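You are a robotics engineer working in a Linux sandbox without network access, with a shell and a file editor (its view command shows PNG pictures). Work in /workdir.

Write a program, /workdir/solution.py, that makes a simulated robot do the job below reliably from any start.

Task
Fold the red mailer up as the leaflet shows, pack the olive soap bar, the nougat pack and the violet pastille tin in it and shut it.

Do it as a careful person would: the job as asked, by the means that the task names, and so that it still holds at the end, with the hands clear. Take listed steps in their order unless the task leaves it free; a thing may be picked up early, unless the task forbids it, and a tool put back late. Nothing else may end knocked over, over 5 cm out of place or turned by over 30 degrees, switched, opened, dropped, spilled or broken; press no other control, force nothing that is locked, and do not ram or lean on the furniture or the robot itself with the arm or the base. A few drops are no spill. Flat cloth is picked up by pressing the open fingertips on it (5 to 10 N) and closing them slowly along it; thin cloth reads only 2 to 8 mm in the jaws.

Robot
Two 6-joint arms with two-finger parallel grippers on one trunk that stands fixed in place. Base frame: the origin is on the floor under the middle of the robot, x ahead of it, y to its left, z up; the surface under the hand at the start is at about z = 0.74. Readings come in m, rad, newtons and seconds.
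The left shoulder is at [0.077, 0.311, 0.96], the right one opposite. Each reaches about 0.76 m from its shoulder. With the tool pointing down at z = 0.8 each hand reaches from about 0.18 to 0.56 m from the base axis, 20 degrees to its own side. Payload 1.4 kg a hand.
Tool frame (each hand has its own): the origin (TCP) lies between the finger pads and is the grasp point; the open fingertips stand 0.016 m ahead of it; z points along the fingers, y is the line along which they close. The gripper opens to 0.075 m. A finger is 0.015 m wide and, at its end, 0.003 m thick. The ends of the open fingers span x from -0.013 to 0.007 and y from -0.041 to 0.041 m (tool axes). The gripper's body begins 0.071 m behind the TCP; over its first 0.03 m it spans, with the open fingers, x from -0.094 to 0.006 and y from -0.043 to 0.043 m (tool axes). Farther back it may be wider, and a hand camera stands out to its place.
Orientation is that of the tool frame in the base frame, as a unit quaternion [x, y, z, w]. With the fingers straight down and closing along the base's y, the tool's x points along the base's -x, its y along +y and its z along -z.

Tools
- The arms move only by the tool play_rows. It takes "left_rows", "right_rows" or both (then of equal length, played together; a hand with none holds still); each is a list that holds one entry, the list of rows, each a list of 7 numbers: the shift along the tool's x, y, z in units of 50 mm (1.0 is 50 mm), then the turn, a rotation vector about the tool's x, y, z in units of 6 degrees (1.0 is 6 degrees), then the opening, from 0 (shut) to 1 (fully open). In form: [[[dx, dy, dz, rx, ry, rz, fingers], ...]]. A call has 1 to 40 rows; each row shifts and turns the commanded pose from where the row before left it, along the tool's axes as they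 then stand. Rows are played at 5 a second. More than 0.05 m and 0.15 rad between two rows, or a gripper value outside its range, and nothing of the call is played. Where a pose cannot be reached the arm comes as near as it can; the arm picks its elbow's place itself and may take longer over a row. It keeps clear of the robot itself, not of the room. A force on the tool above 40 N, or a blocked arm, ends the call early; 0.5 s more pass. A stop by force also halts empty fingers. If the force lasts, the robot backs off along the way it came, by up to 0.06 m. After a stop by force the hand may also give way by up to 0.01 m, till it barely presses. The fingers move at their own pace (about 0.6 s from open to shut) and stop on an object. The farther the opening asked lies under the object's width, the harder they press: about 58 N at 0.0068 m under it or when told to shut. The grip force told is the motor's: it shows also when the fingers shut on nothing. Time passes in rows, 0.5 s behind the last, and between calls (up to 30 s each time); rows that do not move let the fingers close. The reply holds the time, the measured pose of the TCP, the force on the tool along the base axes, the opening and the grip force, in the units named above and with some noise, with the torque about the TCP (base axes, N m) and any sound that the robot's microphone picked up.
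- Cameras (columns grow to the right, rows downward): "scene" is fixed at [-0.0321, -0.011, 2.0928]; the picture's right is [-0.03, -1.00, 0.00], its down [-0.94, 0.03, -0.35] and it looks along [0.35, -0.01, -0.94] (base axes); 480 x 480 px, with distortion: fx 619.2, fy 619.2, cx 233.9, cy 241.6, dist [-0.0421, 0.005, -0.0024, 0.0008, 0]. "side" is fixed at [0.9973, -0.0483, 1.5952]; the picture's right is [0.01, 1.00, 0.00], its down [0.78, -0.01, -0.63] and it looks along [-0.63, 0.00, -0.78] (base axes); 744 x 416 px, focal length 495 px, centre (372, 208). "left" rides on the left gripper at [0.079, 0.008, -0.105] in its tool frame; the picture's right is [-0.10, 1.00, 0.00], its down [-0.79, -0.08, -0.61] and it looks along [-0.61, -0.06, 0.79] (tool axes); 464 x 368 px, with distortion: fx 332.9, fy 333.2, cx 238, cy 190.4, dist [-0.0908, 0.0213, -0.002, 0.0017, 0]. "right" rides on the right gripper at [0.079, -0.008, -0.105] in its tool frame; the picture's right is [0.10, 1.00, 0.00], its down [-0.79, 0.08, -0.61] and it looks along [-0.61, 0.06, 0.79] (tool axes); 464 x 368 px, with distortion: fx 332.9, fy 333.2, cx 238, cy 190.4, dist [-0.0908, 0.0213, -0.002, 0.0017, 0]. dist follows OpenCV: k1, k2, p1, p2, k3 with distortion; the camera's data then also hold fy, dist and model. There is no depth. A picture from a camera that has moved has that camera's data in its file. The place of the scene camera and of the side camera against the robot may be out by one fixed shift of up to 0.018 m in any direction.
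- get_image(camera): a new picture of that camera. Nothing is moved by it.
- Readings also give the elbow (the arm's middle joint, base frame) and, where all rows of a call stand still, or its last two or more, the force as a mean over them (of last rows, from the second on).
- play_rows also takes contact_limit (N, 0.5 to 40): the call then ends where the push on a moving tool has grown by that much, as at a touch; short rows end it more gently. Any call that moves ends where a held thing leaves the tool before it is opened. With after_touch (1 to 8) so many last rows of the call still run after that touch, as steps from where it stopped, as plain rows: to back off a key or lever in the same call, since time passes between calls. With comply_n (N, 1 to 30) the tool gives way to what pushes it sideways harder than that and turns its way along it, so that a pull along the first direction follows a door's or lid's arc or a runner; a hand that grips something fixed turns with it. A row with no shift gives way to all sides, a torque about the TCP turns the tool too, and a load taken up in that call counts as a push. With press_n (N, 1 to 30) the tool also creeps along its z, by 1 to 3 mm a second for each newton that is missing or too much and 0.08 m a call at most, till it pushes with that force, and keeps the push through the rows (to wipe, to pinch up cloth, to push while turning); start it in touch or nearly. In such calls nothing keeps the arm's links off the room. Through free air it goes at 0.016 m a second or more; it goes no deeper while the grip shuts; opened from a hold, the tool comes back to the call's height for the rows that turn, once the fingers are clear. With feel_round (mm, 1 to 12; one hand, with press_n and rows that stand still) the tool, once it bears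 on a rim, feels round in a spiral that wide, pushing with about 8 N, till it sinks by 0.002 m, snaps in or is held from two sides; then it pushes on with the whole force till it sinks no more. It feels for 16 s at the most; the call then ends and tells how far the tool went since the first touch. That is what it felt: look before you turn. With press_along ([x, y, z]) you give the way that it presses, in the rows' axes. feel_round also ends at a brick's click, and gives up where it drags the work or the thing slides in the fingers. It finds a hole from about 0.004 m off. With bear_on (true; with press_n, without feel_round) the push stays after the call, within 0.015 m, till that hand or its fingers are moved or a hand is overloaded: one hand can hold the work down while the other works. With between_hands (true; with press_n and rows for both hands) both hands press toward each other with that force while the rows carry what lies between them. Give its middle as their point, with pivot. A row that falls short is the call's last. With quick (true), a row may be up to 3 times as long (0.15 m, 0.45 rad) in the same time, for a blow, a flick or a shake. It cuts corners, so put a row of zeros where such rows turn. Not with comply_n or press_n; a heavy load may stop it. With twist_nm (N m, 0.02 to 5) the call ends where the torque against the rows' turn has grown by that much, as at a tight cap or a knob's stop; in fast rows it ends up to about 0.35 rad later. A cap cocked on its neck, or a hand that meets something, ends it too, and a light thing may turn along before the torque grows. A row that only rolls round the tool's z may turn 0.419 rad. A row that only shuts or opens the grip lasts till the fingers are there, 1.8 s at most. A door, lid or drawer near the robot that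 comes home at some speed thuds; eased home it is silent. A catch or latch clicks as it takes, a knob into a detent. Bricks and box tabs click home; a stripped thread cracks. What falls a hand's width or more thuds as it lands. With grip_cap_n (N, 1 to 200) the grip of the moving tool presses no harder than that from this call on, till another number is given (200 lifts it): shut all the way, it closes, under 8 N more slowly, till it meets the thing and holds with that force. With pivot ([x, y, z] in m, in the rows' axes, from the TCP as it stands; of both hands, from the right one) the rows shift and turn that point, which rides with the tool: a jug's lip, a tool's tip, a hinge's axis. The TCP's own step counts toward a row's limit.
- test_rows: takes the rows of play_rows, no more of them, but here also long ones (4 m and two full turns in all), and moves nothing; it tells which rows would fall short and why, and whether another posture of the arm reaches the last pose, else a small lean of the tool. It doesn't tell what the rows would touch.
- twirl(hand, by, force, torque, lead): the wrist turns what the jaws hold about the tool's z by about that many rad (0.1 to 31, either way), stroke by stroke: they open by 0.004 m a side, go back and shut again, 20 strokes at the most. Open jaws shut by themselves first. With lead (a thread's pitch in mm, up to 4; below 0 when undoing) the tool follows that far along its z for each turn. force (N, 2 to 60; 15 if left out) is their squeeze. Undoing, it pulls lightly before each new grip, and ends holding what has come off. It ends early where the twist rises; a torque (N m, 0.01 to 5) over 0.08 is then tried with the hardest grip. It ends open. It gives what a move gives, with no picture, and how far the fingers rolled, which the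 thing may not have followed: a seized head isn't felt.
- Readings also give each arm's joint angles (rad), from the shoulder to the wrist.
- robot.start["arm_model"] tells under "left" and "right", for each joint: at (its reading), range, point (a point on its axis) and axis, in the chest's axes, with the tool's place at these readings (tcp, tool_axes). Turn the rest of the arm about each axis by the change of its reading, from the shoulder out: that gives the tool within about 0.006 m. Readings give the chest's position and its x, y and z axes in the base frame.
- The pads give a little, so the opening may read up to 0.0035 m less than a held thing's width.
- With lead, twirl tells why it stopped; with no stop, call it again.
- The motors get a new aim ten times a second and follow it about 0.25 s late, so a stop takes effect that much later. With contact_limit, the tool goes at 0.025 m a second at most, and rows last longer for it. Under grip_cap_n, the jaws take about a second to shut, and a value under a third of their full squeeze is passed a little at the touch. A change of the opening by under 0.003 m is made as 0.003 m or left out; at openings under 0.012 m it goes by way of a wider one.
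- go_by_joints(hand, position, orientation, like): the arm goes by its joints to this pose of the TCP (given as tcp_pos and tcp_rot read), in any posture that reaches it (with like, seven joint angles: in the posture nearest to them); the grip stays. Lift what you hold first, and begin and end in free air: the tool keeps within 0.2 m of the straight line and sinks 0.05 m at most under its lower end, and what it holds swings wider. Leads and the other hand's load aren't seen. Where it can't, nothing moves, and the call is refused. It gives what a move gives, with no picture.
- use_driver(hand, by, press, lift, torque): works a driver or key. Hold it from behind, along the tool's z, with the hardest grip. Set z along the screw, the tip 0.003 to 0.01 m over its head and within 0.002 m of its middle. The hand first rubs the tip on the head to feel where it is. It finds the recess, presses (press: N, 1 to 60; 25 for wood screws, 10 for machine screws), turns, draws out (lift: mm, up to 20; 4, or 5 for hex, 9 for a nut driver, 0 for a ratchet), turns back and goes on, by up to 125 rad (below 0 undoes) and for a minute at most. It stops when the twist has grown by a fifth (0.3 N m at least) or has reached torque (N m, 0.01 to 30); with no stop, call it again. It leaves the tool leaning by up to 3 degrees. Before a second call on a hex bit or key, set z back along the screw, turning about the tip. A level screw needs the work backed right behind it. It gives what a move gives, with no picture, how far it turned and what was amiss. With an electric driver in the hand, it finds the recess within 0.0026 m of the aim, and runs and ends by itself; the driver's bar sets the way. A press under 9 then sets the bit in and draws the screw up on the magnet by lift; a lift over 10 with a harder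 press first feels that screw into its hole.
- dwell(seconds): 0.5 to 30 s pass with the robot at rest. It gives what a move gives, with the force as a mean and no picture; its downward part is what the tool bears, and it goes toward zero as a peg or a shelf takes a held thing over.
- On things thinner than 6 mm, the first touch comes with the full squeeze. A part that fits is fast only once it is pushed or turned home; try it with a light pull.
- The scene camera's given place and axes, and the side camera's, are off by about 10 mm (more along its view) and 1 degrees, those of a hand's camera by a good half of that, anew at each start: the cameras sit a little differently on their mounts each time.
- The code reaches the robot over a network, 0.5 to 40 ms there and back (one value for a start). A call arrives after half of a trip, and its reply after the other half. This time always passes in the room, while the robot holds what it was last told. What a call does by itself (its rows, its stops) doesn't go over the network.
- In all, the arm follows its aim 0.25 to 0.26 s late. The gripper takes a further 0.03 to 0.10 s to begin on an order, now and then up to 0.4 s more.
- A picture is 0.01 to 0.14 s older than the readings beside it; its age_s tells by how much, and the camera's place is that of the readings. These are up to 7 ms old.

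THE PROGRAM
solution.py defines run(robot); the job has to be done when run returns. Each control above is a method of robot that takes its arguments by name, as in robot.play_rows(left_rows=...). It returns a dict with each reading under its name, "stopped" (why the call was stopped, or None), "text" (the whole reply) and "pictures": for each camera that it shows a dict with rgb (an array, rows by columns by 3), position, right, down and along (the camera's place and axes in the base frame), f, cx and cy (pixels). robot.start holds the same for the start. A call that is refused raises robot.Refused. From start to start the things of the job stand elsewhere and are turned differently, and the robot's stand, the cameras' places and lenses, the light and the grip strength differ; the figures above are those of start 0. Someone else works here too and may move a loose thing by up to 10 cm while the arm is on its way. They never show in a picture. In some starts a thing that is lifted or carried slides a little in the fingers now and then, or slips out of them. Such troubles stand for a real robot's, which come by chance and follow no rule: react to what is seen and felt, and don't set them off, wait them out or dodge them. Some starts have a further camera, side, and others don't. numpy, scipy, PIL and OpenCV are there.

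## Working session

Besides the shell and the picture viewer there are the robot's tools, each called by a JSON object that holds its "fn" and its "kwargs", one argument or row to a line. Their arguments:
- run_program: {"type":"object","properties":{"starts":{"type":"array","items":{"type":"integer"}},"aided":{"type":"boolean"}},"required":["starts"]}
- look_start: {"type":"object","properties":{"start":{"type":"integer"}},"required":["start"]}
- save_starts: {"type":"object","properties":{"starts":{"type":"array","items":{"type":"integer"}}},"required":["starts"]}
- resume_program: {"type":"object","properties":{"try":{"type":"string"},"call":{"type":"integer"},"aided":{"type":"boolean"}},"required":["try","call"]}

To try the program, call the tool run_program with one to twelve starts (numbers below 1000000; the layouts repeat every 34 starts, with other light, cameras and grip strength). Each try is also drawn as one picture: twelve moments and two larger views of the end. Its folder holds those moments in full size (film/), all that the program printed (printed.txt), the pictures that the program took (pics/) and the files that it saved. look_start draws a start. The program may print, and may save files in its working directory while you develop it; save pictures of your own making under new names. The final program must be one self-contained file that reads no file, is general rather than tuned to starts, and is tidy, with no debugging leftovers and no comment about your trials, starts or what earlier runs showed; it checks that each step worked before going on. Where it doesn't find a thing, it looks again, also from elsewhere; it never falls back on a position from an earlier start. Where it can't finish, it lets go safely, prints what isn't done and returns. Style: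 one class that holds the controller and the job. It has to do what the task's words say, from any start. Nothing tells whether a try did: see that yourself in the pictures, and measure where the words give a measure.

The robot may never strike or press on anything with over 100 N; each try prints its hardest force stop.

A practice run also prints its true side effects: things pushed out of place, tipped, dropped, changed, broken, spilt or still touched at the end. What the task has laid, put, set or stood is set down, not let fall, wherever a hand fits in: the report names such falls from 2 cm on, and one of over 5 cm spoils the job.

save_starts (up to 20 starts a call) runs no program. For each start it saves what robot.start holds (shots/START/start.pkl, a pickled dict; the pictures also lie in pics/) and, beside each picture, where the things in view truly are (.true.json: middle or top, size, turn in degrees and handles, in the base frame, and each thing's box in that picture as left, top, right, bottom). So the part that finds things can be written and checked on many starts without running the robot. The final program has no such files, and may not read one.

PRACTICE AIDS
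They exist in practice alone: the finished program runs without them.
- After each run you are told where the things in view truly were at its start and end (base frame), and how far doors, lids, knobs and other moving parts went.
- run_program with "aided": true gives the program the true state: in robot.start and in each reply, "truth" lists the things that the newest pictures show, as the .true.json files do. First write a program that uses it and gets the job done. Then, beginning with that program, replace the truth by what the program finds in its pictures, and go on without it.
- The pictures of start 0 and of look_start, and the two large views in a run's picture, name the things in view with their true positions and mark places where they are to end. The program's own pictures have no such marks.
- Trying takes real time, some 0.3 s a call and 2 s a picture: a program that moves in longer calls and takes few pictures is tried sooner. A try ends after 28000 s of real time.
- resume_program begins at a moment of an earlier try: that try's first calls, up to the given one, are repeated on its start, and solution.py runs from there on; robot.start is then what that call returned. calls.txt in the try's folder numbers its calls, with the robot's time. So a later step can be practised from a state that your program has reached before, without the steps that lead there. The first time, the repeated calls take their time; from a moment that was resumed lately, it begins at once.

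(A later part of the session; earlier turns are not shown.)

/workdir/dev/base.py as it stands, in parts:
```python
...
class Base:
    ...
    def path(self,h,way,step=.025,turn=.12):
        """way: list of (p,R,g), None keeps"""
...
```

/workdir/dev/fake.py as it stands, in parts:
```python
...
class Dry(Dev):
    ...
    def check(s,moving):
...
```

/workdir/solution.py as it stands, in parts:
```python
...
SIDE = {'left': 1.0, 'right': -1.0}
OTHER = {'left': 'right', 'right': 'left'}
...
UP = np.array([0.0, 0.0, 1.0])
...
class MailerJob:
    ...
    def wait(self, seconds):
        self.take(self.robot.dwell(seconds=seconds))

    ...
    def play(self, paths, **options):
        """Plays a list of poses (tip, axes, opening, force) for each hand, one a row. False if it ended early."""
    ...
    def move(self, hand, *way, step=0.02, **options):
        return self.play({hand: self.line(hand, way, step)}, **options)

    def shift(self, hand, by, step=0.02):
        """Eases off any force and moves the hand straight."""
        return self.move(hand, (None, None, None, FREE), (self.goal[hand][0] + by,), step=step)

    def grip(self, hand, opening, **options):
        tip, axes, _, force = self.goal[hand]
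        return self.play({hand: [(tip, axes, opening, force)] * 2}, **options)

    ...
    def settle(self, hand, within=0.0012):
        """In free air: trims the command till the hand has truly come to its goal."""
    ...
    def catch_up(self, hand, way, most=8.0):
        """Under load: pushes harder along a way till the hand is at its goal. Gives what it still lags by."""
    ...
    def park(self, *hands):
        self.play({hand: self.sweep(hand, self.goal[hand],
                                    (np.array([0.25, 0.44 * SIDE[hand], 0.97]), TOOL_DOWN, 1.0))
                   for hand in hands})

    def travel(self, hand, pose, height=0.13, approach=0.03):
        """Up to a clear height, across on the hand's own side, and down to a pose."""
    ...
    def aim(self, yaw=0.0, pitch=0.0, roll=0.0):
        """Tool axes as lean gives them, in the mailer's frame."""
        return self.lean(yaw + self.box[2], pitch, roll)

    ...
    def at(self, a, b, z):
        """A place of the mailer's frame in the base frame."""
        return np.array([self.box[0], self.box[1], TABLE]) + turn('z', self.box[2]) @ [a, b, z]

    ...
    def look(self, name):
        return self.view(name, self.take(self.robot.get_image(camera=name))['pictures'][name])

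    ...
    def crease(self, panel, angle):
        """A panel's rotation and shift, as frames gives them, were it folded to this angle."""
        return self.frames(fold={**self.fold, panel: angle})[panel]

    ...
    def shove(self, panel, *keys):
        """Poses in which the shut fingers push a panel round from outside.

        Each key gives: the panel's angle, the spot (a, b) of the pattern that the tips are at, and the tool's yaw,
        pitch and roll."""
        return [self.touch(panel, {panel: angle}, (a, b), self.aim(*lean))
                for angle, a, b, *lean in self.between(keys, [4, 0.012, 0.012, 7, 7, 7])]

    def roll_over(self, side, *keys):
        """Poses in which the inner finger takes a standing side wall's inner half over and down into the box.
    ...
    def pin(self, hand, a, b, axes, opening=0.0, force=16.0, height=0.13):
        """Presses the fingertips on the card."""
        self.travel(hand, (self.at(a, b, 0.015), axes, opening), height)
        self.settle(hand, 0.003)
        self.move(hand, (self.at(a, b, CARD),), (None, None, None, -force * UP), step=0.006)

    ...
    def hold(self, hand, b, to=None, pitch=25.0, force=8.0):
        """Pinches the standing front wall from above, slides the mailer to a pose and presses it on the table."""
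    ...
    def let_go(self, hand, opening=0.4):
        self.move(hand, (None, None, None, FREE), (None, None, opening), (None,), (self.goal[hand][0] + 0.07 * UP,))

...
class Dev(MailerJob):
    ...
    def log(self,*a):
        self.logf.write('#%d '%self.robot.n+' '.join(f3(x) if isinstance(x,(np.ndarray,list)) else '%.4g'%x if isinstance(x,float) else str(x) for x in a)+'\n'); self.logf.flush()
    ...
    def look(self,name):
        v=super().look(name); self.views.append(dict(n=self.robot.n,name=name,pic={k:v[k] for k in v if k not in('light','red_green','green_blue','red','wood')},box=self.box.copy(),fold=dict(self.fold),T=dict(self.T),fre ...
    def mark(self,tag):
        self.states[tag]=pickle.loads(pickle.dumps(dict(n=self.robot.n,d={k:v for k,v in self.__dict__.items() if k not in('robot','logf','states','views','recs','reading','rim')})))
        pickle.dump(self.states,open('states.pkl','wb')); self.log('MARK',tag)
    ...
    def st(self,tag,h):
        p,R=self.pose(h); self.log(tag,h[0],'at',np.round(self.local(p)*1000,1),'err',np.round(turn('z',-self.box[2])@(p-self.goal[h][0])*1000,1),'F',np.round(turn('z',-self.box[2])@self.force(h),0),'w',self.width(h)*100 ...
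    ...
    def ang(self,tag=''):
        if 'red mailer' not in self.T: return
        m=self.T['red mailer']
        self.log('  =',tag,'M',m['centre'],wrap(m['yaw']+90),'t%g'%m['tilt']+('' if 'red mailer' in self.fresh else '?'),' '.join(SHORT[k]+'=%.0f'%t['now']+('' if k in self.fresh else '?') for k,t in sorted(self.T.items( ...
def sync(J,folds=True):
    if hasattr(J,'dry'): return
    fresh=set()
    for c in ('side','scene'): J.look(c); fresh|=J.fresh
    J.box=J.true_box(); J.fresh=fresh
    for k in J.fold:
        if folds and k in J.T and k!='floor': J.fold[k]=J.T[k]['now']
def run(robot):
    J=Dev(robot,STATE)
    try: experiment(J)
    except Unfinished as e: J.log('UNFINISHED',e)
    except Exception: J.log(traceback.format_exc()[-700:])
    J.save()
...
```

```bash
cd /workdir; cat src/20_see.py src/30_cal.py; cat dev/x10.py dev/x13.py dev/mk.py dev/lg dev/mont.py
```

```text
    # ------------------------------------------------------------------ the mailer's model

    @staticmethod
    def rim_points():
        """For each panel, points along its outline with the way out of the panel at each."""
        rim = {}
        for name, (_, _, _, outline) in PANELS.items():
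            sense = np.sign(cv2.contourArea(outline[:, :2].astype('f'), oriented=True))
            points, ways = [], []
            for a, b in zip(outline, np.roll(outline, -1, axis=0)):
                length = np.linalg.norm(b - a)
                count = max(1, int(length / 0.004) - 1)
                points += [a + (b - a) * (i + 1) / (count + 1) for i in range(count)]
                ways += [sense * np.cross(b - a, [0, 0, 1]) / length] * count
            rim[name] = (np.array(points), np.array(ways))
        return rim

    def frames(self, box=None, fold=None):
        """For each panel, the rotation and shift that take points of the flat pattern to where they are.

        The floor's own angle is its tilt about the back crease."""
        box = self.box if box is None else box
        fold = fold or self.fold
        frames = {}
        for name, (parent, way, crease, _) in PANELS.items():
            if parent is None:
                axes, origin = turn('z', box[2]), np.array([box[0], box[1], TABLE + CARD / 2])
            else:
                axes, origin = frames[parent]
            bend = turn([way[1], -way[0], 0], fold[name])
            frames[name] = (axes @ bend, origin + axes @ (crease * (way - bend @ way)))
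        return frames

    def at(self, a, b, z):
        """A place of the mailer's frame in the base frame."""
        return np.array([self.box[0], self.box[1], TABLE]) + turn('z', self.box[2]) @ [a, b, z]

    # ------------------------------------------------------------------ pictures

    @staticmethod
    def stated_pose(picture):
        u, _, v = np.linalg.svd(np.array([picture['right'], picture['down'], picture['along']]).T)
        return np.array(picture['position']), u @ v

    def view(self, name, picture):
        """A picture with its camera's true pose and its colours as log ratios, which shade hardly changes."""
        light = cv2.GaussianBlur(picture['rgb'].astype('f'), (0, 0), 0.6) + 4
        red_green, green_blue = np.log(light[..., 0] / light[..., 1]), np.log(light[..., 1] / light[..., 2])
        view = dict(picture, name=name, light=light, red_green=red_green, green_blue=green_blue,
                    red=(red_green > 0.56) & (red_green - green_blue > 0.3) & (green_blue > -0.2),
                    wood=(red_green > 0.08) & (red_green < 0.5) & (green_blue > np.maximum(0.24, red_green - 0.03)),
                    joints=self.read_joints(name) if name in SIDE else None)
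        self.place_camera(view)
        return view

    def place_camera(self, view):
        name = view['name']
        tip, tool = self.true_pose(name, view['joints']) if name in SIDE else (np.zeros(3), np.eye(3))
        view['place'], view['axes'] = tip + tool @ self.mount[name][0], tool @ self.mount[name][1]

    def look(self, name):
        return self.view(name, self.take(self.robot.get_image(camera=name))['pictures'][name])

    @staticmethod
    def project(view, points, pose=None):
        """Pixels of points; those behind the camera or far to its side come out well off the picture."""
        place, axes = pose or (view['place'], view['axes'])
        seen = (points - place) @ axes
        depth = np.maximum(seen[..., 2], 0.005)
        x, y = np.clip(seen[..., 0] / depth, -5, 5), np.clip(seen[..., 1] / depth, -5, 5)
        k1, k2, p1, p2, k3 = view.get('dist', np.zeros(5))
        r2 = np.minimum(x * x + y * y, 1.5)
        radial = 1 + r2 * (k1 + r2 * (k2 + r2 * k3))
        x, y = x * radial + 2 * p1 * x * y + p2 * (r2 + 2 * x * x), y * radial + p1 * (r2 + 2 * y * y) + 2 * p2 * x * y
        return np.stack([view['f'] * x + view['cx'], view.get('fy', view['f']) * y + view['cy']], axis=-1)

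    @staticmethod
    def sample(image, pixels):
        return map_coordinates(image.astype('f', copy=False), [pixels[..., 1], pixels[..., 0]], order=1)

    def from_above(self, view, image, xs, ys, height=0.0):
        """An image of the view laid out on a level plane, rows along x and columns along y."""
        x, y = np.meshgrid(xs, ys, indexing='ij')
        return self.sample(image, self.project(view, np.stack([x, y, np.full_like(x, TABLE + height)], axis=-1)))

    def silhouette(self, view, frames):
        mask = np.zeros(view['red'].shape, 'u1')
        for name, (axes, origin) in frames.items():
            pixels = self.project(view, self.rim[name][0] @ axes.T + origin)
            cv2.fillPoly(mask, [np.round(pixels * 8).astype('i')], 1, shift=3)
            cv2.fillPoly(mask, [np.round(self.project(view, PANELS[name][3] @ axes.T + origin) * 8).astype('i')], 1,
                         shift=3)
        return mask

    def edges(self, view, frames, reach):
        """Matches the model's outline with the nearest places, within reach pixels, where red gives way to table.

        Gives each match's panel, its point in the flat pattern, the pixel found and the edge's normal there."""
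        names, flat, points, out = [], [], [], []
        for index, (name, (axes, origin)) in enumerate(frames.items()):
            rim, ways = self.rim[name]
            face = rim + [0, 0, np.sign((view['place'] - origin) @ axes[:, 2]) * CARD / 2]
            names.append(np.full(len(rim), index))
            flat.append(face)
            points.append(face @ axes.T + origin)
            out.append(np.stack([ways @ axes.T, np.cross(ways, [0, 0, 1]) @ axes.T], axis=1))
        names, flat, points, out = map(np.concatenate, (names, flat, points, out))
        pixels = self.project(view, points)
        across, along = (self.project(view, points + 0.001 * out[:, i]) - pixels for i in (0, 1))
        normal = along[:, ::-1] * [1, -1] / (np.linalg.norm(along, axis=1)[:, None] + 1e-9)
        normal *= np.sign((normal * across).sum(axis=1))[:, None]
        mask = self.silhouette(view, frames)
        keep = ((pixels > 3) & (pixels < np.array(mask.shape[::-1]) - 4)).all(axis=1)
        keep &= (self.sample(mask, pixels + 3 * normal) < 0.3) & (self.sample(mask, pixels - 3 * normal) > 0.7)
        names, flat, pixels, normal = names[keep], flat[keep], pixels[keep], normal[keep]
        steps = np.arange(-reach - 4, reach + 4.1, 0.5)
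        ray = pixels[:, None] + steps[None, :, None] * normal[:, None]
        shade, red, wood = (self.sample(view[key], ray) for key in ('red_green', 'red', 'wood'))
        drop = shade[:, 6:-10] - shade[:, 10:-6]
        score = drop * (red[:, 3:-13] > 0.5) * (np.maximum(wood[:, 12:-4], wood[:, 16:]) > 0.5)
        steps = steps[8:-8]
        best = np.clip((score * (1 - 0.3 * np.abs(steps) / reach)).argmax(axis=1), 1, len(steps) - 2)
        each = np.arange(len(best))
        low, peak, high = (drop[each, best + i] for i in (-1, 0, 1))
        distance = steps[best] + 0.5 * np.clip((low - high) / np.minimum(2 * (low - 2 * peak + high), -1e-6), -1, 1)
        good = score[each, best] > 0.15
        return names[good], flat[good], (pixels + distance[:, None] * normal)[good], normal[good]

    def misfit(self, view, frames, matches, pose=None):
        """How many pixels each matched point of the model lies from its edge."""
        names, flat, pixels, normal = matches
        axes, origin = (np.array(part)[names] for part in zip(*frames.values()))
        points = np.einsum('nij,nj->ni', axes, flat) + origin
        return ((self.project(view, points, pose) - pixels) * normal).sum(axis=1)

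    def find_blank(self, views):
        """Place and heading of the flat blank from scratch, and the share of it that shows red there."""
        cell, half = 0.004, 70
        xs, ys = np.arange(-0.1, 1.1, cell), np.arange(-0.8, 0.8, cell)
        evidence = np.mean([self.from_above(view, view['red'].astype('f') - view['wood'], xs, ys, CARD)
                            for view in views], axis=0).astype('f')
        best = (-np.inf, None)
        for heading in range(-180, 180, 4):
            shape = np.zeros((2 * half + 1,) * 2, 'u1')
            for _, _, _, outline in PANELS.values():
                corners = (outline @ turn('z', heading).T)[:, 1::-1] / cell + half
                cv2.fillPoly(shape, [np.round(corners).astype('i')], 1)
            pattern = 2 * shape.astype('f') - cv2.dilate(shape, np.ones((13, 13), 'u1'))
            _, score, _, (j, i) = cv2.minMaxLoc(cv2.matchTemplate(evidence, pattern, cv2.TM_CCORR))
            if score > best[0]:
                best = (score, np.array([xs[i + half], ys[j + half], heading]),
                        evidence[i:i + 2 * half + 1, j:j + 2 * half + 1][shape > 0].mean())
        return best[1:]

    def fit_camera(self, view, reaches, slack):
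        """Moves a view's camera, by about slack (m, rad), till the model fits; gives the fit's information matrix."""
        frames = self.frames()
        start = (view['place'], view['axes'])
        slack = np.repeat(slack, 3)
        change = np.zeros(6)

        def moved(change):
            return start[0] + change[:3], spin(change[3:]) @ start[1]

        for reach in reaches:
            matches = self.edges(view, frames, reach)
            noise = reach / 5
            change = least_squares(
                lambda x: np.r_[self.robust(self.misfit(view, frames, matches, moved(x)) / noise), x / slack],
                change, x_scale=slack).x
            view['place'], view['axes'] = moved(change)
        error = self.misfit(view, frames, matches)
        slope = np.array([self.misfit(view, frames, matches, moved(change + 1e-6 * unit)) - error
                          for unit in np.eye(6)]) / 1e-6
        close = np.abs(error) < 1
        view['matched'], view['missed'] = close.sum(), (~close).sum()
        return slope[:, close] @ slope[:, close].T / 0.7 ** 2

    @staticmethod
    def robust(error):
        """Residuals whose squares grow only slowly for outliers."""
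        return np.sign(error) * np.sqrt(np.log1p(error ** 2))

    # ------------------------------------------------------------------ calibrating on the flat blank

    @staticmethod
    def lean(yaw=0.0, pitch=0.0, roll=0.0):
        """Tool axes: at zero the fingers point down and close along y, with the camera toward the robot.

        Roll tips the pads so that the fingers point to the left; pitch points them away from the camera."""
        return turn('z', yaw) @ turn('x', roll) @ turn('y', -pitch) @ TOOL_DOWN

    def viewpoints(self, hand, count):
        """Poses as unlike each other as may be from which a hand's camera sees much of the blank."""
        s = SIDE[hand]
        place, axes = self.mount[hand]
        rim = np.vstack([self.rim[name][0] @ frame.T + origin for name, (frame, origin) in self.frames().items()
                         if name not in ('floor', 'back', 'lid')])
        choices = []
        for yaw, (tilt, way), distance, a in itertools.product(
                range(-150, 61, 30), [(0, 0), (35, 0), (35, -50), (35, -100), (55, -100), (35, 60)],
                (0.22, 0.27, 0.32), (-0.02, 0.08)):
            tool = turn([np.sin(np.radians(s * way)), -np.cos(np.radians(way)), 0], tilt) @ self.lean(s * yaw)
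            gaze = tool @ [-0.42, 0, 0.91]
            camera = self.at(a, 0, 0) - distance * gaze
            tip = camera - tool @ place
            joints, room = self.motor_joints(hand, tip, tool)
            seen = (rim - camera) @ tool @ axes
            x, y = seen[:, :2].T / np.maximum(seen[:, 2], 1e-3)
            shown = ((np.abs(x) < 0.65) & (y > -0.55) & (y < np.where(np.abs(x) < 0.2, 0.3, -0.05))).mean()
            if (room > 0.15 and gaze[2] < -0.6 and shown > 0.4 and tip[2] > TABLE + 0.09 and camera[0] > 0.22
                    and camera[2] > TABLE + 0.13 and 0.27 < tip[0] < 0.54 and s * tip[1] > -0.22):
                choices.append((shown, joints, (tip, tool, 1.0)))
        chosen = [max(choices, key=lambda choice: choice[0])] if choices else []
        while 0 < len(chosen) < min(count, len(choices)):
            chosen.append(max(choices, key=lambda choice: choice[0] * min(
                np.linalg.norm((choice[1] - other[1]) * [1, 1, 1, 2, 2, 1]) for other in chosen)))
        route = chosen[:1]
        while len(route) < len(chosen):
            route.append(min((choice for choice in chosen if not any(choice is done for done in route)),
                             key=lambda choice: np.abs(choice[1] - route[-1][1]).max()))
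        return [choice[2] for choice in route]

    def fingertips(self, views):
        """Pixels of the two open fingertips, where the pictures of one hand show them against colour."""
        colour = np.max([view['light'][..., 0] - view['light'][..., 2] for view in views], axis=0)
        grey = (colour < 0.45 * np.median(colour[:150])).astype('u1')
        found = []
        for y in (-0.039, 0.039):
            point = np.array([0.0045, y, 0.0])
            column, line = self.project(views[0], point, self.mount[views[0]['name']]).astype(int)
            window = cv2.morphologyEx(grey[line - 40:line + 50, column - 35:column + 35], cv2.MORPH_OPEN,
                                      np.ones((3, 3), 'u1'))
            lines, columns = np.nonzero(window)
            if len(lines) > 100 and lines.min() > 2:
                found.append((point, np.array([columns[lines < lines.min() + 2].mean() + column - 35,
                                               lines.min() - 0.5 + line - 40])))
        return found

    def solve_calibration(self, shots, stated, tips):
        """Joint offsets, camera mounts and the blank's pose that best explain what the hands' cameras saw.

        A shot is a view, its camera's pose in the blank's frame and the whitener of that pose's error."""
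        guess = self.box.copy()
        arm = np.r_[np.radians([0.6, 0.6, 0.6, 4, 1.5, 2.5]), [0.005] * 3, [0.007] * 3, [0.003] * 3, [0.008] * 2]
        slack = np.r_[arm, arm, 0.03, 0.03, 3]

        def apply(x):
            for hand, part in zip(SIDE, x[:-3].reshape(2, -1)):
                self.offset[hand] = part[:6]
                self.mount[hand] = (stated[hand][0] + part[6:9], spin(part[9:12]) @ stated[hand][1])
                # The readings are about right straight ahead of the shoulder, whatever the joints' offsets.
                ahead = np.array([0.35, 0.3 * SIDE[hand], 0.85])
                tilt = spin([*part[15:], 0])
                tip = self.forward(hand, self.inverse(hand, ahead, TOOL_DOWN)[0] + part[:6])[0]
                self.base[hand] = (ahead + part[12:15] - tilt @ tip, tilt)
            self.box = guess + x[-3:]

        def errors(x):
            apply(x)
            heading, found = turn('z', self.box[2]), []
            for view, (place, axes), whitener in shots:
                self.place_camera(view)
                found.append(whitener @ np.r_[heading.T @ (view['place'] - self.at(0, 0, 0)) - place,
                                              spin_of(heading.T @ view['axes'] @ axes.T)])
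            for view, point, pixel in tips:
                found.append((self.project(view, point, self.mount[view['name']]) - pixel) / 1.5)
            return np.concatenate(found)

        x = least_squares(lambda x: np.r_[errors(x), x / slack], np.zeros(len(slack)), x_scale=slack).x
        x = least_squares(lambda x: np.r_[3 * self.robust(errors(x) / 3), x / slack], x, x_scale=slack).x
        misfit = np.sqrt(np.mean(errors(x) ** 2))
        for hand in SIDE:
            self.goal[hand] = (*self.true_pose(hand, self.inverse(hand, *self.sent[hand])[0]), *self.goal[hand][2:])
        return misfit

    def shot(self, view, rough):
        """A hand's view of the blank with the camera's pose against it, or None where too little of it shows."""
        if rough:
            seen, _ = self.find_blank([view])
            if abs(wrap(seen[2] - self.box[2])) < 15:
                back = turn('z', self.box[2] - seen[2])
                view['place'] = self.at(0, 0, 0) + back @ (view['place'] - [seen[0], seen[1], TABLE])
                view['axes'] = back @ view['axes']
        information = self.fit_camera(view, (30, 20, 12, 6, 3, 3), (0.015, 0.06))
        if view['matched'] < 60 or view['missed'] > 0.25 * view['matched']:
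            return None
        heading = turn('z', self.box[2])
        both = np.kron(np.eye(2), heading)
        spread = both.T @ np.linalg.inv(information + np.eye(6)) @ both + np.diag([0.0007] * 3 + [0.002] * 3) ** 2
        return (view, (heading.T @ (view['place'] - self.at(0, 0, 0)), heading.T @ view['axes']),
                np.linalg.cholesky(np.linalg.inv(spread)).T)

    def calibrate(self):
        """Finds the blank, and on its known outline the true pose of both arms and of every camera."""
        stated = dict(self.mount)
        self.park(*SIDE)
        fixed = [self.look(name) for name in self.fixed]
        self.box, _ = self.find_blank(fixed)
        shots, tips = [], []
        for hand in SIDE:
            views = []
            for pose in self.viewpoints(hand, 6):
                self.play({hand: self.sweep(hand, self.goal[hand], pose) + [pose] * 2})
                views.append(self.look(hand))
                shot = self.shot(views[-1], rough=not any(done[0]['name'] == hand for done in shots))
                if shot:
                    shots.append(shot)
                    self.solve_calibration(shots, stated, tips)
            tips += [(views[0], *tip) for tip in self.fingertips(views)]
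            self.shift(hand, [0, 0, max(0.0, 0.92 - self.goal[hand][0][2])])
            self.park(hand)
        misfit = self.solve_calibration(shots, stated, tips)
        for view in fixed:
            self.fit_camera(view, (20, 12, 6, 3, 3), (0.012, 0.015))
            self.mount[view['name']] = (view['place'], view['axes'])
        return misfit, shots, tips

def front(J,H=-105,P=38,eb=.03,hold=(.097,.0),hl=(90,22,40),top=92,r4=28):
    h,o='left','right'; E=(-.1172,eb)
    J.pin(o,*hold,J.aim(*hl),height=.08)
    k=J.get_under(h,'floor',E,90); J.st('under',h)
    k2=(22,.006,2,.45,0,P,42); k3=(45,.018,0,.45,0,P,45); k4=(top,.02,0,.45,0,P,r4); k5=(64,.02,0,.3,0,P,26)
    J.play({h:J.stroke('floor',E,90,k,k2,k3,k4,lift=1.5),o:J.line(o,[(None,None,None,-16*UP)])}); J.fold.update(floor=top,back=top); J.st('top',h); J.look('scene'); J.ang()
    J.log(J.catch_up(h,J.crease('floor',top)[0][:,2]),J.goal[h][3]); J.wait(7); J.look('side'); J.ang()
    J.play({h:J.stroke('floor',E,90,k4,k5)}); J.grip(h,0.)
    J.fold.update(floor=64,back=64); J.st('pinch',h); J.look('scene'); J.ang()
    if J.width(h)<.001: raise Unfinished('no pinch')
    x,y,H0=J.box
    J.shift(o,-.07*J.goal[o][1][:,2]+.02*UP); J.park(o); J.st('free',h); J.fold['back']=.58*top; y=max(y,-.02)
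    J.play({h:J.carry(h,'front',(x,y,H0,5,59,0),(x,y,H0,0,70,3),(x,y,H0,0,90,2),(x,y,H,0,90,1))}); J.st('down',h); J.look('scene'); J.ang()
    J.play({h:J.carry(h,'front',(x,y,H,0,100,3),(x,y,H,0,147,4))}); J.st('over',h); J.look('side'); J.ang()
    J.wait(8); J.ang()
    J.play({h:J.carry(h,'front',(x,y,H,0,86,1),(x,y,-75,0,86,1))}); J.grip(h,.4); J.shift(h,.08*UP); J.park(h); sync(J); J.ang('released')
def turn_box(J,h,yaw,b,to):
    f,og=J.frames()['front']; R=turn('z',J.box[2])@turn('y',J.fold['front']-90)@J.lean(yaw); p=og+f@[-.09,b,0]
    J.travel(h,(p-.045*R[:,2],R,.4),height=.11); J.settle(h,.002); J.move(h,(p,),(None,None,0.)); J.grip(h,0.); J.st('pinch',h)
    J.play({h:J.carry(h,'front',(*to,0,J.fold['front'],1))}); J.st('turned',h); J.grip(h,.4); J.shift(h,-.05*J.goal[h][1][:,2]); J.park(h); sync(J); J.ang('turned')
def back(J,yaw=10,roll=62):
    h,o='right','left'; t=J.fold['back']
    J.pin(o,0,.187,J.aim(0,15,0),.85,force=14)
    K=[(t-6,.19,-.17,yaw,0,roll),(t-6,.19,-.11,yaw,0,roll),(90,.19,-.07,yaw,0,roll-4),(150,.18,-.06,yaw,0,42)]
    J.travel(h,J.shove('back',K[0])[0],height=.14); J.settle(h,.003); J.st('at',h)
    for i in range(3):
        J.play({h:J.shove('back',*K[i:i+2])}); J.st('lid%d'%i,h); J.look('side'); J.ang()
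    J.wait(8); J.play({h:J.shove('back',K[3],(72,.19,-.08,yaw,0,roll-8),(72,.19,-.19,yaw,0,roll-8))}); J.fold['back']=86; J.park(h); J.shift(o,.08*UP); J.park(o); sync(J); J.ang('back')
def experiment(J):
    sync(J); front(J); J.mark('front')
    turn_box(J,'right',90,-.045,(.39,-.04,-28)); J.mark('turned')
    if J.fold['back']<40: return
    back(J); J.mark('back')
def back(J,yaw=10,roll=62,end=147):
    h,o='right','left'; t=J.fold['back']; A=.208
    J.pin(o,0,.187,J.aim(0,15,0),.85,force=16)
    K=[(t-7,A,-.16,yaw,0,roll),(t-7,A,-.085,yaw,0,roll),(90,A,-.06,yaw,0,roll-4),(end,A-.01,-.06,yaw,0,42)]
    J.travel(h,J.shove('back',K[0])[0],height=.15); J.settle(h,.003); J.st('at',h)
    J.play({h:J.shove('back',*K)}); J.fold['back']=end-4; J.st('lid',h); J.look('side'); J.ang()
    J.log(J.catch_up(h,J.crease('back',end)[0][:,2]),J.goal[h][3]); J.look('side'); J.ang()
    J.wait(8); J.fold['back']=86; J.play({h:J.shove('back',K[3],(72,A,-.07,yaw,0,roll-8),(72,A,-.19,yaw,0,roll-8))}); J.park(h); J.shift(o,.08*UP); J.park(o); sync(J); J.ang('back')
def ears(J,h,roll=62,end=140):
    s=SIDE[h]; o=OTHER[h]
    for name,sa,yaws in (('back',1,(0,0,16,32)),('front',-1,(0,0,12,17))):
        p=f'{h} {name} ear'; a=sa*.078
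        K=[(-14,a,s*.13,s*yaws[0],0,-s*roll),(30,a,s*.13,s*yaws[1],0,-s*roll),(90,a,s*.127,s*yaws[2],0,-s*roll),(end,a,s*.127,s*yaws[3],0,-s*roll)]
        first=J.shove(p,K[0])[0]; out=J.aim(*K[0][3:])[:,2]
        J.travel(h,(first[0]-.05*out,*first[1:]),height=.1); J.settle(h,.002); J.move(h,first); J.st('at',h)
        J.play({h:J.shove(p,*K)}); J.st(name,h); J.look('side'); J.ang()
        J.log(J.catch_up(h,J.crease(p,end)[0][:,2],5),J.goal[h][3]); J.wait(7); J.look('side'); J.ang()
        J.fold[p]=84; J.shift(h,-.09*J.goal[h][1][:,2]); J.st('out',h)
    J.park(h)
def experiment(J):
    sync(J); J.ang(); back(J); J.mark('back')
    if not 70<J.fold['back']: return
    J.hold('right',.02,(.39,-.02,0)); J.st('hold','right'); ears(J,'left'); J.let_go('right'); J.park('right'); sync(J); J.ang('L')
    J.hold('left',-.02,(.39,-.0,0)); J.st('hold','left'); ears(J,'right'); J.let_go('left'); J.park('left'); sync(J); J.ang('R'); J.mark('ears')
#!/usr/bin/env python3
# mk.py EXP [RUN TAG]  -> solution.py = src + harness + dev/EXP.py, with the state marked TAG in RUN embedded
import sys,glob,pickle,base64,os
os.chdir('/workdir')
src=''.join(open(f).read() for f in sorted(glob.glob('src/*.py')))
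if sys.argv[1]!='final':
    st='None'
    if len(sys.argv)>2:
        run=sorted(glob.glob('runs/*'+sys.argv[2]+'*'))[-1]; s=pickle.load(open(run+'/states.pkl','rb'))[sys.argv[3]]
        st='pickle.loads(__import__("base64").b64decode(%r))'%base64.b64encode(pickle.dumps(s)); print('resume',os.path.basename(run),'call',s['n'])
    src+=open('dev/harness.py').read()+'STATE='+st+'\n'+open('dev/'+sys.argv[1]+'.py').read()
open('solution.py','w').write(src); compile(src,'solution.py','exec')
#!/bin/bash
cd /workdir; for d in $(ls -d runs/$(ls runs | tail -1 | cut -c1-3)*); do [ -n "$1" ] && [[ $d != *"$1" ]] && continue; echo "== $d"; sed 's/\[0\./[./g; s/ 0\./ ./g; s/-0\./-./g; s/  */ /g' $d/log.txt; done
import sys,glob,os,cv2,numpy as np
# usage: mont.py run cols scale [patterns]
run=sorted(glob.glob('/workdir/runs/*'+sys.argv[1]+'*'))[-1] if sys.argv[1]!='-' else sorted(glob.glob('/workdir/runs/*'))[-1]
cols=int(sys.argv[2]); sc=float(sys.argv[3]); fs=[]
for p in sys.argv[4:] or ['*']:
    crop=None
    if ':' in p: p,c=p.split(':'); crop=[int(x) for x in c.split(',')]
    fs+=[(f,crop) for f in sorted(glob.glob(run+'/pics/*'+p+'*.png')) if not os.path.basename(f).startswith('000') or '000' in p]
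ims=[]
for f,c in fs:
    im=cv2.imread(f)
    if c: im=im[c[1]:c[3],c[0]:c[2]]
    im=cv2.resize(im,None,fx=sc,fy=sc,interpolation=cv2.INTER_CUBIC if sc>1 else cv2.INTER_AREA)
    cv2.putText(im,os.path.basename(f)[:-4],(3,14),0,.5,(0,255,255),1); ims.append(im)
H=max(i.shape[0] for i in ims); W=max(i.shape[1] for i in ims); rows=-(-len(ims)//cols)
out=np.zeros((rows*H,cols*W,3),'u1')
for k,i in enumerate(ims): out[k//cols*H:k//cols*H+i.shape[0],k%cols*W:k%cols*W+i.shape[1]]=i
cv2.imwrite('/workdir/tmp/m.png',out); print(run,len(ims),out.shape)
```

```bash
cd /workdir; ls runs | tail -5; cat runs/042_start6/log.txt; nproc; free -g; cat dev/fake.py
```

```text
038_start6
039_start6
040_start6
041_start6
042_start6
#173 hold l at [-59.5 19.7 38.3] err [-4.1 -0.3 -1.2] F [1 -1 18] w 2.5
#178 under r at [2.3 -206.8 20.7] err [1.1 -3.6 -7] F [0 -3 1] w 36.5
#183 up2 r at [-2.3 -100.7 100.2] err [-2.3 -2.6 -5] F [-2 -2 0] w 0
#183 MARK up2
#184 r30 r at [-3.3 -85.1 93.5] err [-3.3 8.2 -2.1] F [-4 -4 3] w 37.7
#185   =  M [0.398 -0.002 0.742] 1 t0 back=69 front=87 LBE=73 LFE=81 RBE=92 RFE=90 RI=14 RO=90 RT=28
#186 r60 r at [-3 -79 77.2] err [-3 7 -2.3] F [2 2 2] w 57.5
#187   =  M [0.398 -0.002 0.741] 1 t0 RBE=96 RT=55
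#188 r90 r at [-2.3 -75.7 56.1] err [-2.3 0.3 -4.8] F [-3 -1 4] w 51.7
#189   =  M [0.398 -0.002 0.741] 1 t0 RI=40 RO=89 RT=64
#190 r120 r at [-1.7 -77.9 40.8] err [-1.7 -2.9 -3.9] F [-1 -1 5] w 42
#191   =  M [0.398 -0.002 0.741] 1 t0 RBE=90 RI=77 RT=55
#192    STOP stopped in row 5 (right hand): the held thing left the tool; the commanded pose is now the measured one []
#193 r150 r at [-0.9 -81.1 38.1] err [0 0 0] F [1 -0 -0] w 29.3
#194   =  M [0.398 -0.003 0.742] 1 t0 RI=103 RT=44
#195 r172 r at [-1.1 -83.9 36.2] err [-1.1 4.4 7.3] F [-5 -2 9] w 21.5
#196   =  M [0.398 -0.003 0.741] 1 t0 RI=115
#197 shut r at [0.3 -90.2 35.7] err [0.3 -0.2 8.7] F [-3 1 9] w 9.5
#199   = shut M [0.398 -0.003 0.741] 1 t0 back=68 front=87 LBE=73 LFE=81 RBE=90 RFE=90 RI=126 RO=90 RT=51
#202   = 5s M [0.398 -0.003 0.741] 1 t0 back=67 front=87 LBE=73 LFE=81 RBE=90 RFE=90? RI=125 RO=90 RT=54
#205   = free M [0.398 -0.003 0.742] 1 t0 back=67 front=87 LBE=73 LFE=81 RBE=78 RFE=90? RI=74 RO=52 RT=32
#210   = R M [0.398 -0.003 0.741] 1 t0 back=67? front=86? LBE=73? LFE=81? RBE=78? RFE=90? RI=74? RO=52? RT=32?
#210 MARK R
2
               total        used        free      shared  buff/cache   available
Mem:               3           0           3           0           0           3
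Swap:              0           0           0
# offline check: runs job steps on an ideal kinematic robot and reports the least clearances (mm) since the last report
import sys,pickle,os,numpy as np
sys.path.insert(0,'/workdir'); os.chdir('/workdir/tmp')
import solution as S
from solution import *
class Stub:
    class Refused(Exception): pass
    def __init__(s,st=6): s.start=dict(pickle.load(open(f'../shots/{st}/start.pkl','rb')),text='')
RAD=dict(fore=.04,knuck=.068,wrist=.053,body=.03,cam=.015,fing=.016)
def caps(h,q):
    p,R,ch=MailerJob.forward(h,q); T=lambda *v:p+R@v
    seg=dict(fore=(ch[1],ch[2]),knuck=(ch[2],ch[3]),wrist=(ch[3],T(-.045,0,-.09)),body=(T(-.075,0,-.09),T(-.015,0,-.09)),cam=(T(0,0,-.135),T(.08,0,-.125)),fing=(T(-.03,0,-.06),T(0,0,0)))
    return np.vstack([np.linspace(*seg[k],6) for k in RAD])
RR=np.repeat(list(RAD.values()),6); NM=np.repeat(list(RAD),6); BP=MailerJob.body_points()
PATHS={n:PANELS[n][3][:,:2].astype('f') for n in PANELS}
class Dry(Dev):
    dry=True; quiet=False; panels=True
    def __init__(s,box,fold={}):
        super().__init__(Stub()); s.box=np.array(box,float); s.fold.update(fold); s.worst={}; s.reports=[]; s.calls=0; s.rows=0
        s.goal={h:(np.array([.25,.44*SIDE[h],.97]),TOOL_DOWN,1.,FREE) for h in SIDE}
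    def sag(s,h,j): return np.zeros(6)
    def pose(s,h): return s.goal[h][:2] if hasattr(s,'goal') else s.read_pose(h)
    def width(s,h): return max(s.goal[h][2]*JAW,getattr(s,'held',.0025)) if hasattr(s,'goal') else JAW
    def m(s,k,v,note=''):
        if v<s.worst.get(k,(9,))[0]: s.worst[k]=(v,note)
    def check(s,moving):
        C={}
        for h in SIDE:
            tip,R,op,F=s.goal[h]; q,room=s.motor_joints(h,tip,R); qc,room2=s.motor_joints(h,*MailerJob.command(s,h,tip,R,F)); C[h]=caps(h,qc)
            if h not in moving: continue
            if np.any(F): room=min(room,room2)
            lim=np.minimum(q-JOINT_LOW,JOINT_HIGH-q); s.m('room_'+h[0],room/10,'j%d'%(lim.argmin()+1) if lim.min()<=room+.03 else 'far')
            for qq in (q,qc):
                p,A,ch=s.forward(h,qq); P=np.vstack([s.finger_points(op)[::5],BP])@A.T+p; box=lambda P:np.linalg.norm(np.maximum(np.abs(P-[0,0,.845])-[.16,.43,.027],0),axis=1).min()
                s.m('plat_'+h[0],min(box(P),box(np.linspace(ch[2],ch[3],3))-.045))
            arm=np.vstack([np.linspace(ch[1],ch[2],8),np.linspace(ch[0],ch[1],8)]); s.m('self_'+h[0],np.linalg.norm(P[-40:,None]-arm[None],axis=2).min()-.045)
            B=BP@R.T+tip; Fp=s.finger_points(op); Fp=Fp[Fp[:,2]<-.035]@R.T+tip; s.m('table_'+h[0],min(B[:,2].min(),Fp[:,2].min()+.005)-TABLE)
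            if s.panels:
                for name,(ax,o) in s.frames().items():
                    if ax[2,2]>.995 and o[2]<.745: continue
                    L=(B-o)@ax; L=L[np.abs(L[:,2])<.015]; lo,hi=PATHS[name].min(0)-.015,PATHS[name].max(0)+.015; L=L[((L[:,:2]>lo)&(L[:,:2]<hi)).all(1)]
                    if len(L): s.m('card_'+h[0],min(np.hypot(max(0,-cv2.pointPolygonTest(PATHS[name],(float(l[0]),float(l[1])),True)),l[2]) for l in L),SHORT[name])
        D=np.linalg.norm(C['left'][:,None]-C['right'][None],axis=2)-RR[:,None]-RR[None]; i,j=np.unravel_index(D.argmin(),D.shape); s.m('arms',D.min(),NM[i]+'/'+NM[j])
    def play(s,paths,**o):
        n=max(map(len,paths.values())); s.calls+=1; s.rows+=n
        for i in range(n):
            for h,p in paths.items(): s.goal[h]=(*p[min(i,len(p)-1)],FREE)[:4]
            if i%2==1 or i==n-1: s.check(paths)
        return True
    def st(s,tag='',*a):
        lim=dict(room=.008,plat=.015,self=.01,table=.008,card=.01,arms=.025)
        t=' '.join('%s=%.0f%s'%(k,v*1000,'('+n+')' if n else '') for k,(v,n) in s.worst.items() if v<lim[k.split('_')[0]]); s.worst={}
        if t: s.reports.append(tag.strip()+': '+t)
    ang=note=st
    def wait(s,t): pass
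    def settle(s,*a,**k): pass
    def mark(s,t): pass
    def look(s,n): pass
    def log(s,*a): pass
    def track(s,*a,**k): return True
def run(f,boxes,fold={}):
    for b in boxes:
        J=Dry(b,fold); f(J); J.st('end'); print(b,' | '.join(J.reports) or 'ok')
```

```bash
cd /workdir; cat > dev/x15.py <<'E'
def see(J,tag,*cams):
    fresh=set()
    for c in cams or ('side','scene'): J.look(c); fresh|=J.fresh
    J.fresh=fresh; J.ang(tag)
def experiment(J):
    h,o='right','left'; s=-1; J.max_stops=4
    R=[(0,.034,0,20,2),(30,.034,.5,20,3.5),(60,.034,.76,18,3),(90,.034,.68,16,3),(120,.034,.56,14,3),(150,.034,.39,8,2),(172,.036,.24,0,0)]
    if not J.play({h:J.roll_over(h,*R)}): J.play({h:J.roll_over(h,*R[-2:])})
    J.move(h,(J.at(0,s*.090,.03),J.aim(0,33,0),.2)); J.grip(h,0.,grip_cap_n=10); J.st('shut',h); see(J,'shut','side')
    for f in (8,16,24):
        J.move(h,(None,None,None,-f*UP)); J.wait(1); J.st('pull%d'%f,h); see(J,'','side')
    J.move(h,(None,None,None,-8*UP))
    J.let_go(o)
    R=J.aim(-90,40,0)
    J.travel(o,(J.at(.025,s*.09,.08),R,0.),height=.12); J.settle(o); J.st('over',o); see(J,'over')
    for f in (5,15,25):
        J.move(o,(J.at(.025,s*.09,.067),None,None,-f*UP),step=.005); J.wait(1); J.st('press%d'%f,o); see(J,'','side')
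    J.shift(o,.05*UP); J.park(o); J.let_go(h,.5); J.park(h); see(J,'free')
E
python3 dev/mk.py x15 042 up2; cat > tmp/d.py <<'E'
import sys; sys.path.insert(0,'/workdir/dev'); import fake,solution as S
from solution import *
def f(J):
    h,o='right','left'; s=-1
    J.move(h,(J.at(0,s*.090,.03),J.aim(0,33,0),.2)); J.st('a'); 
    for yaw,p,r,a in ((-90,40,0,.025),(-90,55,0,.025),(-70,50,0,.025),(-110,55,0,.035),(0,0,-45,.03)):
        J.goal[o]=(J.at(a,s*.09,.067),J.aim(yaw,p,r),0.,-15*UP); J.check([o,h]); J.st(str((yaw,p,r)))
fake.run(f,[(.398,0,0)],{'front':87,'back':70})
E
python3 tmp/d.py
```

```text
resume 042_start6 call 183
(0.398, 0, 0) (-90, 40, 0): arms=-33(body/wrist) | (-90, 55, 0): arms=-6(body/wrist) | (-70, 50, 0): arms=-4(body/wrist) | (-110, 55, 0): card_l=0(lid) arms=-11(body/wrist) | (0, 0, -45): card_l=0(lid)
```

```bash
cd /workdir; sed -i 's/R=J.aim(-90,40,0)/R=J.aim(0,22,-50)/' dev/x15.py; python3 dev/mk.py x15 042 up2; sed -i 's/((-90,40,0,.025).*:$/((0,22,-50,.025),(0,30,-50,.025),(0,22,-60,.025)):/' tmp/d.py; python3 tmp/d.py
```

```text
resume 042_start6 call 183
(0.398, 0, 0) (0, 22, -50): card_l=5(lid) | (0, 22, -60): card_l=1(lid)
```

{"fn": "resume_program", "kwargs": {
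  "try": "042_start6",
  "call": 183,
  "aided": true
}}

```text
start 6: the program ran to its end; ended at 451 s after 36 calls; force stops 0; side effects: none; picture: runs/043_start6/film.png
truly, at the start (base frame, m): red mailer middle [0.417, -0.08, 0.741], turned -90.0 degrees; olive soap bar middle [0.566, 0.16, 0.748], turned -23.0 degrees; red mailer inside top [0.421, -0.08, 0.743], turned -90.0 degrees; nougat pack middle [0.536, -0.344, 0.748], turned -64.0 degrees; violet pastille tin middle [0.382, 0.238, 0.748], turned -32.0 degrees; red mailer right front ear middle [0.333, -0.194, 0.741], turned to -0.0 degrees (shut 90.0, open 0.0); red mailer front wall middle [0.332, -0.08, 0.741], turned to 0.0 degrees (shut 90.0, open 0.0); red mailer left front ear middle [0.333, 0.034, 0.741], turned to -0.0 degrees (shut 90.0, open 0.0); red mailer right outer wall middle [0.417, -0.205, 0.741], turned to -0.0 degrees (shut 90.0, open 0.0); red mailer right wall top middle [0.417, -0.24, 0.741], turned to 0.0 degrees (shut 90.0, open 0.0); red mailer left wall top middle [0.417, 0.08, 0.741], turned to 0.0 degrees (shut 90.0, open 0.0); red mailer left inner wall middle [0.417, 0.114, 0.741], turned to 0.0 degrees (shut 90.0, open 0.0); red mailer left outer wall middle [0.417, 0.045, 0.741], turned to -0.0 degrees (shut 90.0, open 0.0); red mailer right inner wall middle [0.417, -0.274, 0.741], turned to 0.0 degrees (shut 90.0, open 0.0); red mailer right back ear middle [0.501, -0.194, 0.741], turned to 0.0 degrees (shut 90.0, open 0.0); red mailer back wall middle [0.503, -0.08, 0.741], turned to -0.0 degrees (shut 90.0, open 0.0)
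truly, at the end (base frame, m): red mailer middle [0.342, -0.046, 0.791], turned -95.0 degrees; olive soap bar middle [0.579, 0.165, 0.748], turned -13.0 degrees; red mailer inside top [0.345, -0.046, 0.788], turned -95.0 degrees; nougat pack middle [0.536, -0.344, 0.748], turned -64.0 degrees; violet pastille tin middle [0.386, 0.252, 0.749], turned -30.0 degrees; small tower leg middle [0.299, -0.414, 0.766], turned -90.0 degrees; small tower leg middle [0.305, -0.483, 0.766], turned 90.0 degrees; tower arch middle [0.368, -0.435, 0.762], turned -90.0 degrees; small tower leg middle [0.299, -0.546, 0.766], turned 0.0 degrees; tower arch middle [0.368, -0.52, 0.762], turned -90.0 degrees; tower arch middle [0.42, -0.435, 0.762], turned -90.0 degrees; small tower leg middle [0.299, -0.603, 0.766], turned -90.0 degrees; tower arch middle [0.42, -0.52, 0.762], turned -90.0 degrees; large tower leg middle [0.497, -0.431, 0.773], turned 180.0 degrees; large tower leg middle [0.487, -0.517, 0.773], turned -90.0 degrees; narrow tower shaft middle [0.34, -0.66, 0.761], turned -90.0 degrees
truly, parts that move: red mailer right front ear turns from 90 (shut) to 0 (open) degrees: -0 at the start, -0 to 90 on the way, 89.3 at the end; red mailer front wall turns from 90 (shut) to 0 (open) degrees: 0 at the start, 0 to 87.4 on the way, 84.2 at the end; red mailer left front ear turns from 90 (shut) to 0 (open) degrees: -0 at the start, -0 to 80.9 on the way, 80.8 at the end; red mailer right outer wall turns from 90 (shut) to 0 (open) degrees: -0 at the start, -0 to 90.4 on the way, 88.6 at the end; red mailer right wall top turns from 90 (shut) to 0 (open) degrees: 0 at the start, 0 to 45.8 on the way, 30.7 at the end; red mailer left wall top turns from 90 (shut) to 0 (open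) degrees: 0 at the start, 0 to 0.2 on the way, 0.2 at the end; red mailer left inner wall turns from 90 (shut) to 0 (open) degrees: 0 at the start, 0 to 0 on the way, 0 at the end; red mailer left outer wall turns from 90 (shut) to 0 (open) degrees: -0 at the start, -0 to 0.4 on the way, 0.3 at the end
```

```bash
cd /workdir; dev/lg
```

```text
== runs/043_start6
#186 shut r at [-.3 -82.2 37] err [-.3 7.8 7] F [-2 0 7] w 23.2
#187 = shut M [.398 -.002 .741] 1 t0 back=68 front=87 LBE=73 LFE=81 RBE=89 RFE=89 RI=111 RO=89 RT=45
#189 pull8 r at [-1.1 -82.1 36.8] err [-1.1 7.9 6.8] F [-4 -3 17] w 27
#190 = M [.398 -.002 .741] 1 t0 RI=109 RT=41
#192 pull16 r at [-2.9 -84.2 34] err [-2.9 5.8 4] F [-4 -2 24] w 27.2
#193 = M [.398 -.002 .741] 1 t0 
#195 pull24 r at [-6.6 -87.4 28.2] err [-6.6 2.6 -1.8] F [-5 -1 32] w 28
#196 = M [.398 -.002 .741] 1 t0 
#199 STOP [('left', 'row 17: the arm would meet the other arm; short by .004 m and .0 rad')]
#200 over l at [26 -39.3 124] err [-.3 -.2 .1] F [-0 0 0] w 0
#202 = over M [.398 -.002 .741] 1 t0 back=69 front=86 LBE=73 LFE=81? RBE=89 RFE=89 RI=111 RO=89 RT=38
#204 press5 l at [8.5 -64.1 33] err [-16.5 25.9 -34] F [-0 0 1] w 0
#205 = M [.398 -.002 .741] 1 t0 
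#207 press15 l at [-9.7 -47.8 1.4] err [-34.7 42.2 -65.6] F [0 1 10] w 0
#208 = M [.398 -.002 .741] 1 t0 
#209 STOP stopped in row 3 (left hand): the arm was blocked; the commanded pose is now the measured one []
#211 press25 l at [-12.3 -49.4 4.6] err [-37.3 40.6 -62.4] F [-2 1 2] w 0
#212 = M [.399 -.001 .741] 1 t0 
#213 STOP [('left', 'row 9: the arm would meet the other arm; short by .009 m and .017 rad')]
#219 = free M [.342 -.046 .791] -5 t66 back=69? front=84? LBE=46? LFE=81? RBE=89? RFE=89? RI=101? RO=89? RT=31
```

```bash
cd /workdir
cat > dev/x16.py <<'E'
def see(J,tag,*cams):
    fresh=set()
    for c in cams or ('side','scene'): J.look(c); fresh|=J.fresh
    J.fresh=fresh; J.ang(tag)
def back(J,yaw=10,roll=62,end=151):
    h,o='right','left'; t=J.fold['back']; A=.208
    J.pin(o,0,.196,J.aim(0,15,0),.55,force=16)
    K=[(t-7,A,-.16,yaw,0,roll),(t-7,A,-.085,yaw,0,roll),(90,A,-.06,yaw,0,roll-4),(120,.18,-.05,yaw,0,48),(end,.135,-.04,yaw,0,35)]
    J.travel(h,J.shove('back',K[0])[0],height=.15); J.settle(h,.003); J.st('at',h)
    J.play({h:J.shove('back',*K)}); J.fold['back']=end-4; J.st('lid',h); see(J,'','side')
    J.log(J.catch_up(h,J.crease('back',end)[0][:,2]),J.goal[h][3]); see(J,'','side')
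    J.wait(9); J.fold['back']=86; J.play({h:J.shove('back',K[4],K[3],(86,A,-.07,yaw,0,roll-8),(80,A,-.19,yaw,0,roll-8))}); J.park(h); J.shift(o,.08*UP); J.park(o); sync(J); J.ang('back')
def ears(J,h,roll=62):
    s=SIDE[h]; o=OTHER[h]
    for name,sa,yaws,end in (('back',1,(0,0,16,36),146),('front',-1,(0,0,12,17),140)):
        p=f'{h} {name} ear'; a=sa*.070
        K=[(-14,a,s*.13,s*yaws[0],0,-s*roll),(30,a,s*.13,s*yaws[1],0,-s*roll),(90,a,s*.127,s*yaws[2],0,-s*roll),(end,a,s*.127,s*yaws[3],0,-s*roll)]
        first=J.shove(p,K[0])[0]; out=J.aim(*K[0][3:])[:,2]
        J.travel(h,(first[0]-.05*out,*first[1:]),height=.1); J.settle(h,.002); J.move(h,first); J.st('at',h); see(J,'','side')
        for i in range(3):
            J.play({h:J.shove(p,*K[i:i+2])}); see(J,'','side')
        J.st(name,h)
        J.log(J.catch_up(h,J.crease(p,end)[0][:,2],5),J.goal[h][3]); J.wait(7); see(J,'','side')
        J.fold[p]=84; J.shift(h,-.09*J.goal[h][1][:,2]); J.st('out',h); see(J,'','side')
    J.park(h)
def experiment(J):
    sync(J); J.ang(); back(J); J.mark('back')
    if not 70<J.fold['back']: return
    J.hold('right',.02,(.39,-.02,0)); J.st('hold','right'); see(J,'','side'); ears(J,'left'); J.let_go('right'); J.park('right'); sync(J); J.ang('L')
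    J.hold('left',-.02,(.39,-.0,0)); J.st('hold','left'); ears(J,'right'); J.let_go('left'); J.park('left'); sync(J); J.ang('R'); J.mark('ears')
E
python3 dev/mk.py x16 039 turned; cat > tmp/d.py <<'E'
import sys; sys.path.insert(0,'/workdir/dev'); import fake,solution as S
from solution import *
fake.run(S.back,[(.39,-.04,-28)],{'front':86,'back':45})
fake.run(lambda J:(J.hold('right',.02),S.ears(J,'left')),[(.39,-.02,0)],{'front':86,'back':88})
E
python3 tmp/d.py
```

```text
resume 039_start6 call 97
(0.39, -0.04, -28) back: card_r=0(lid)
(0.39, -0.02, 0) : card_l=2(LFE)
```

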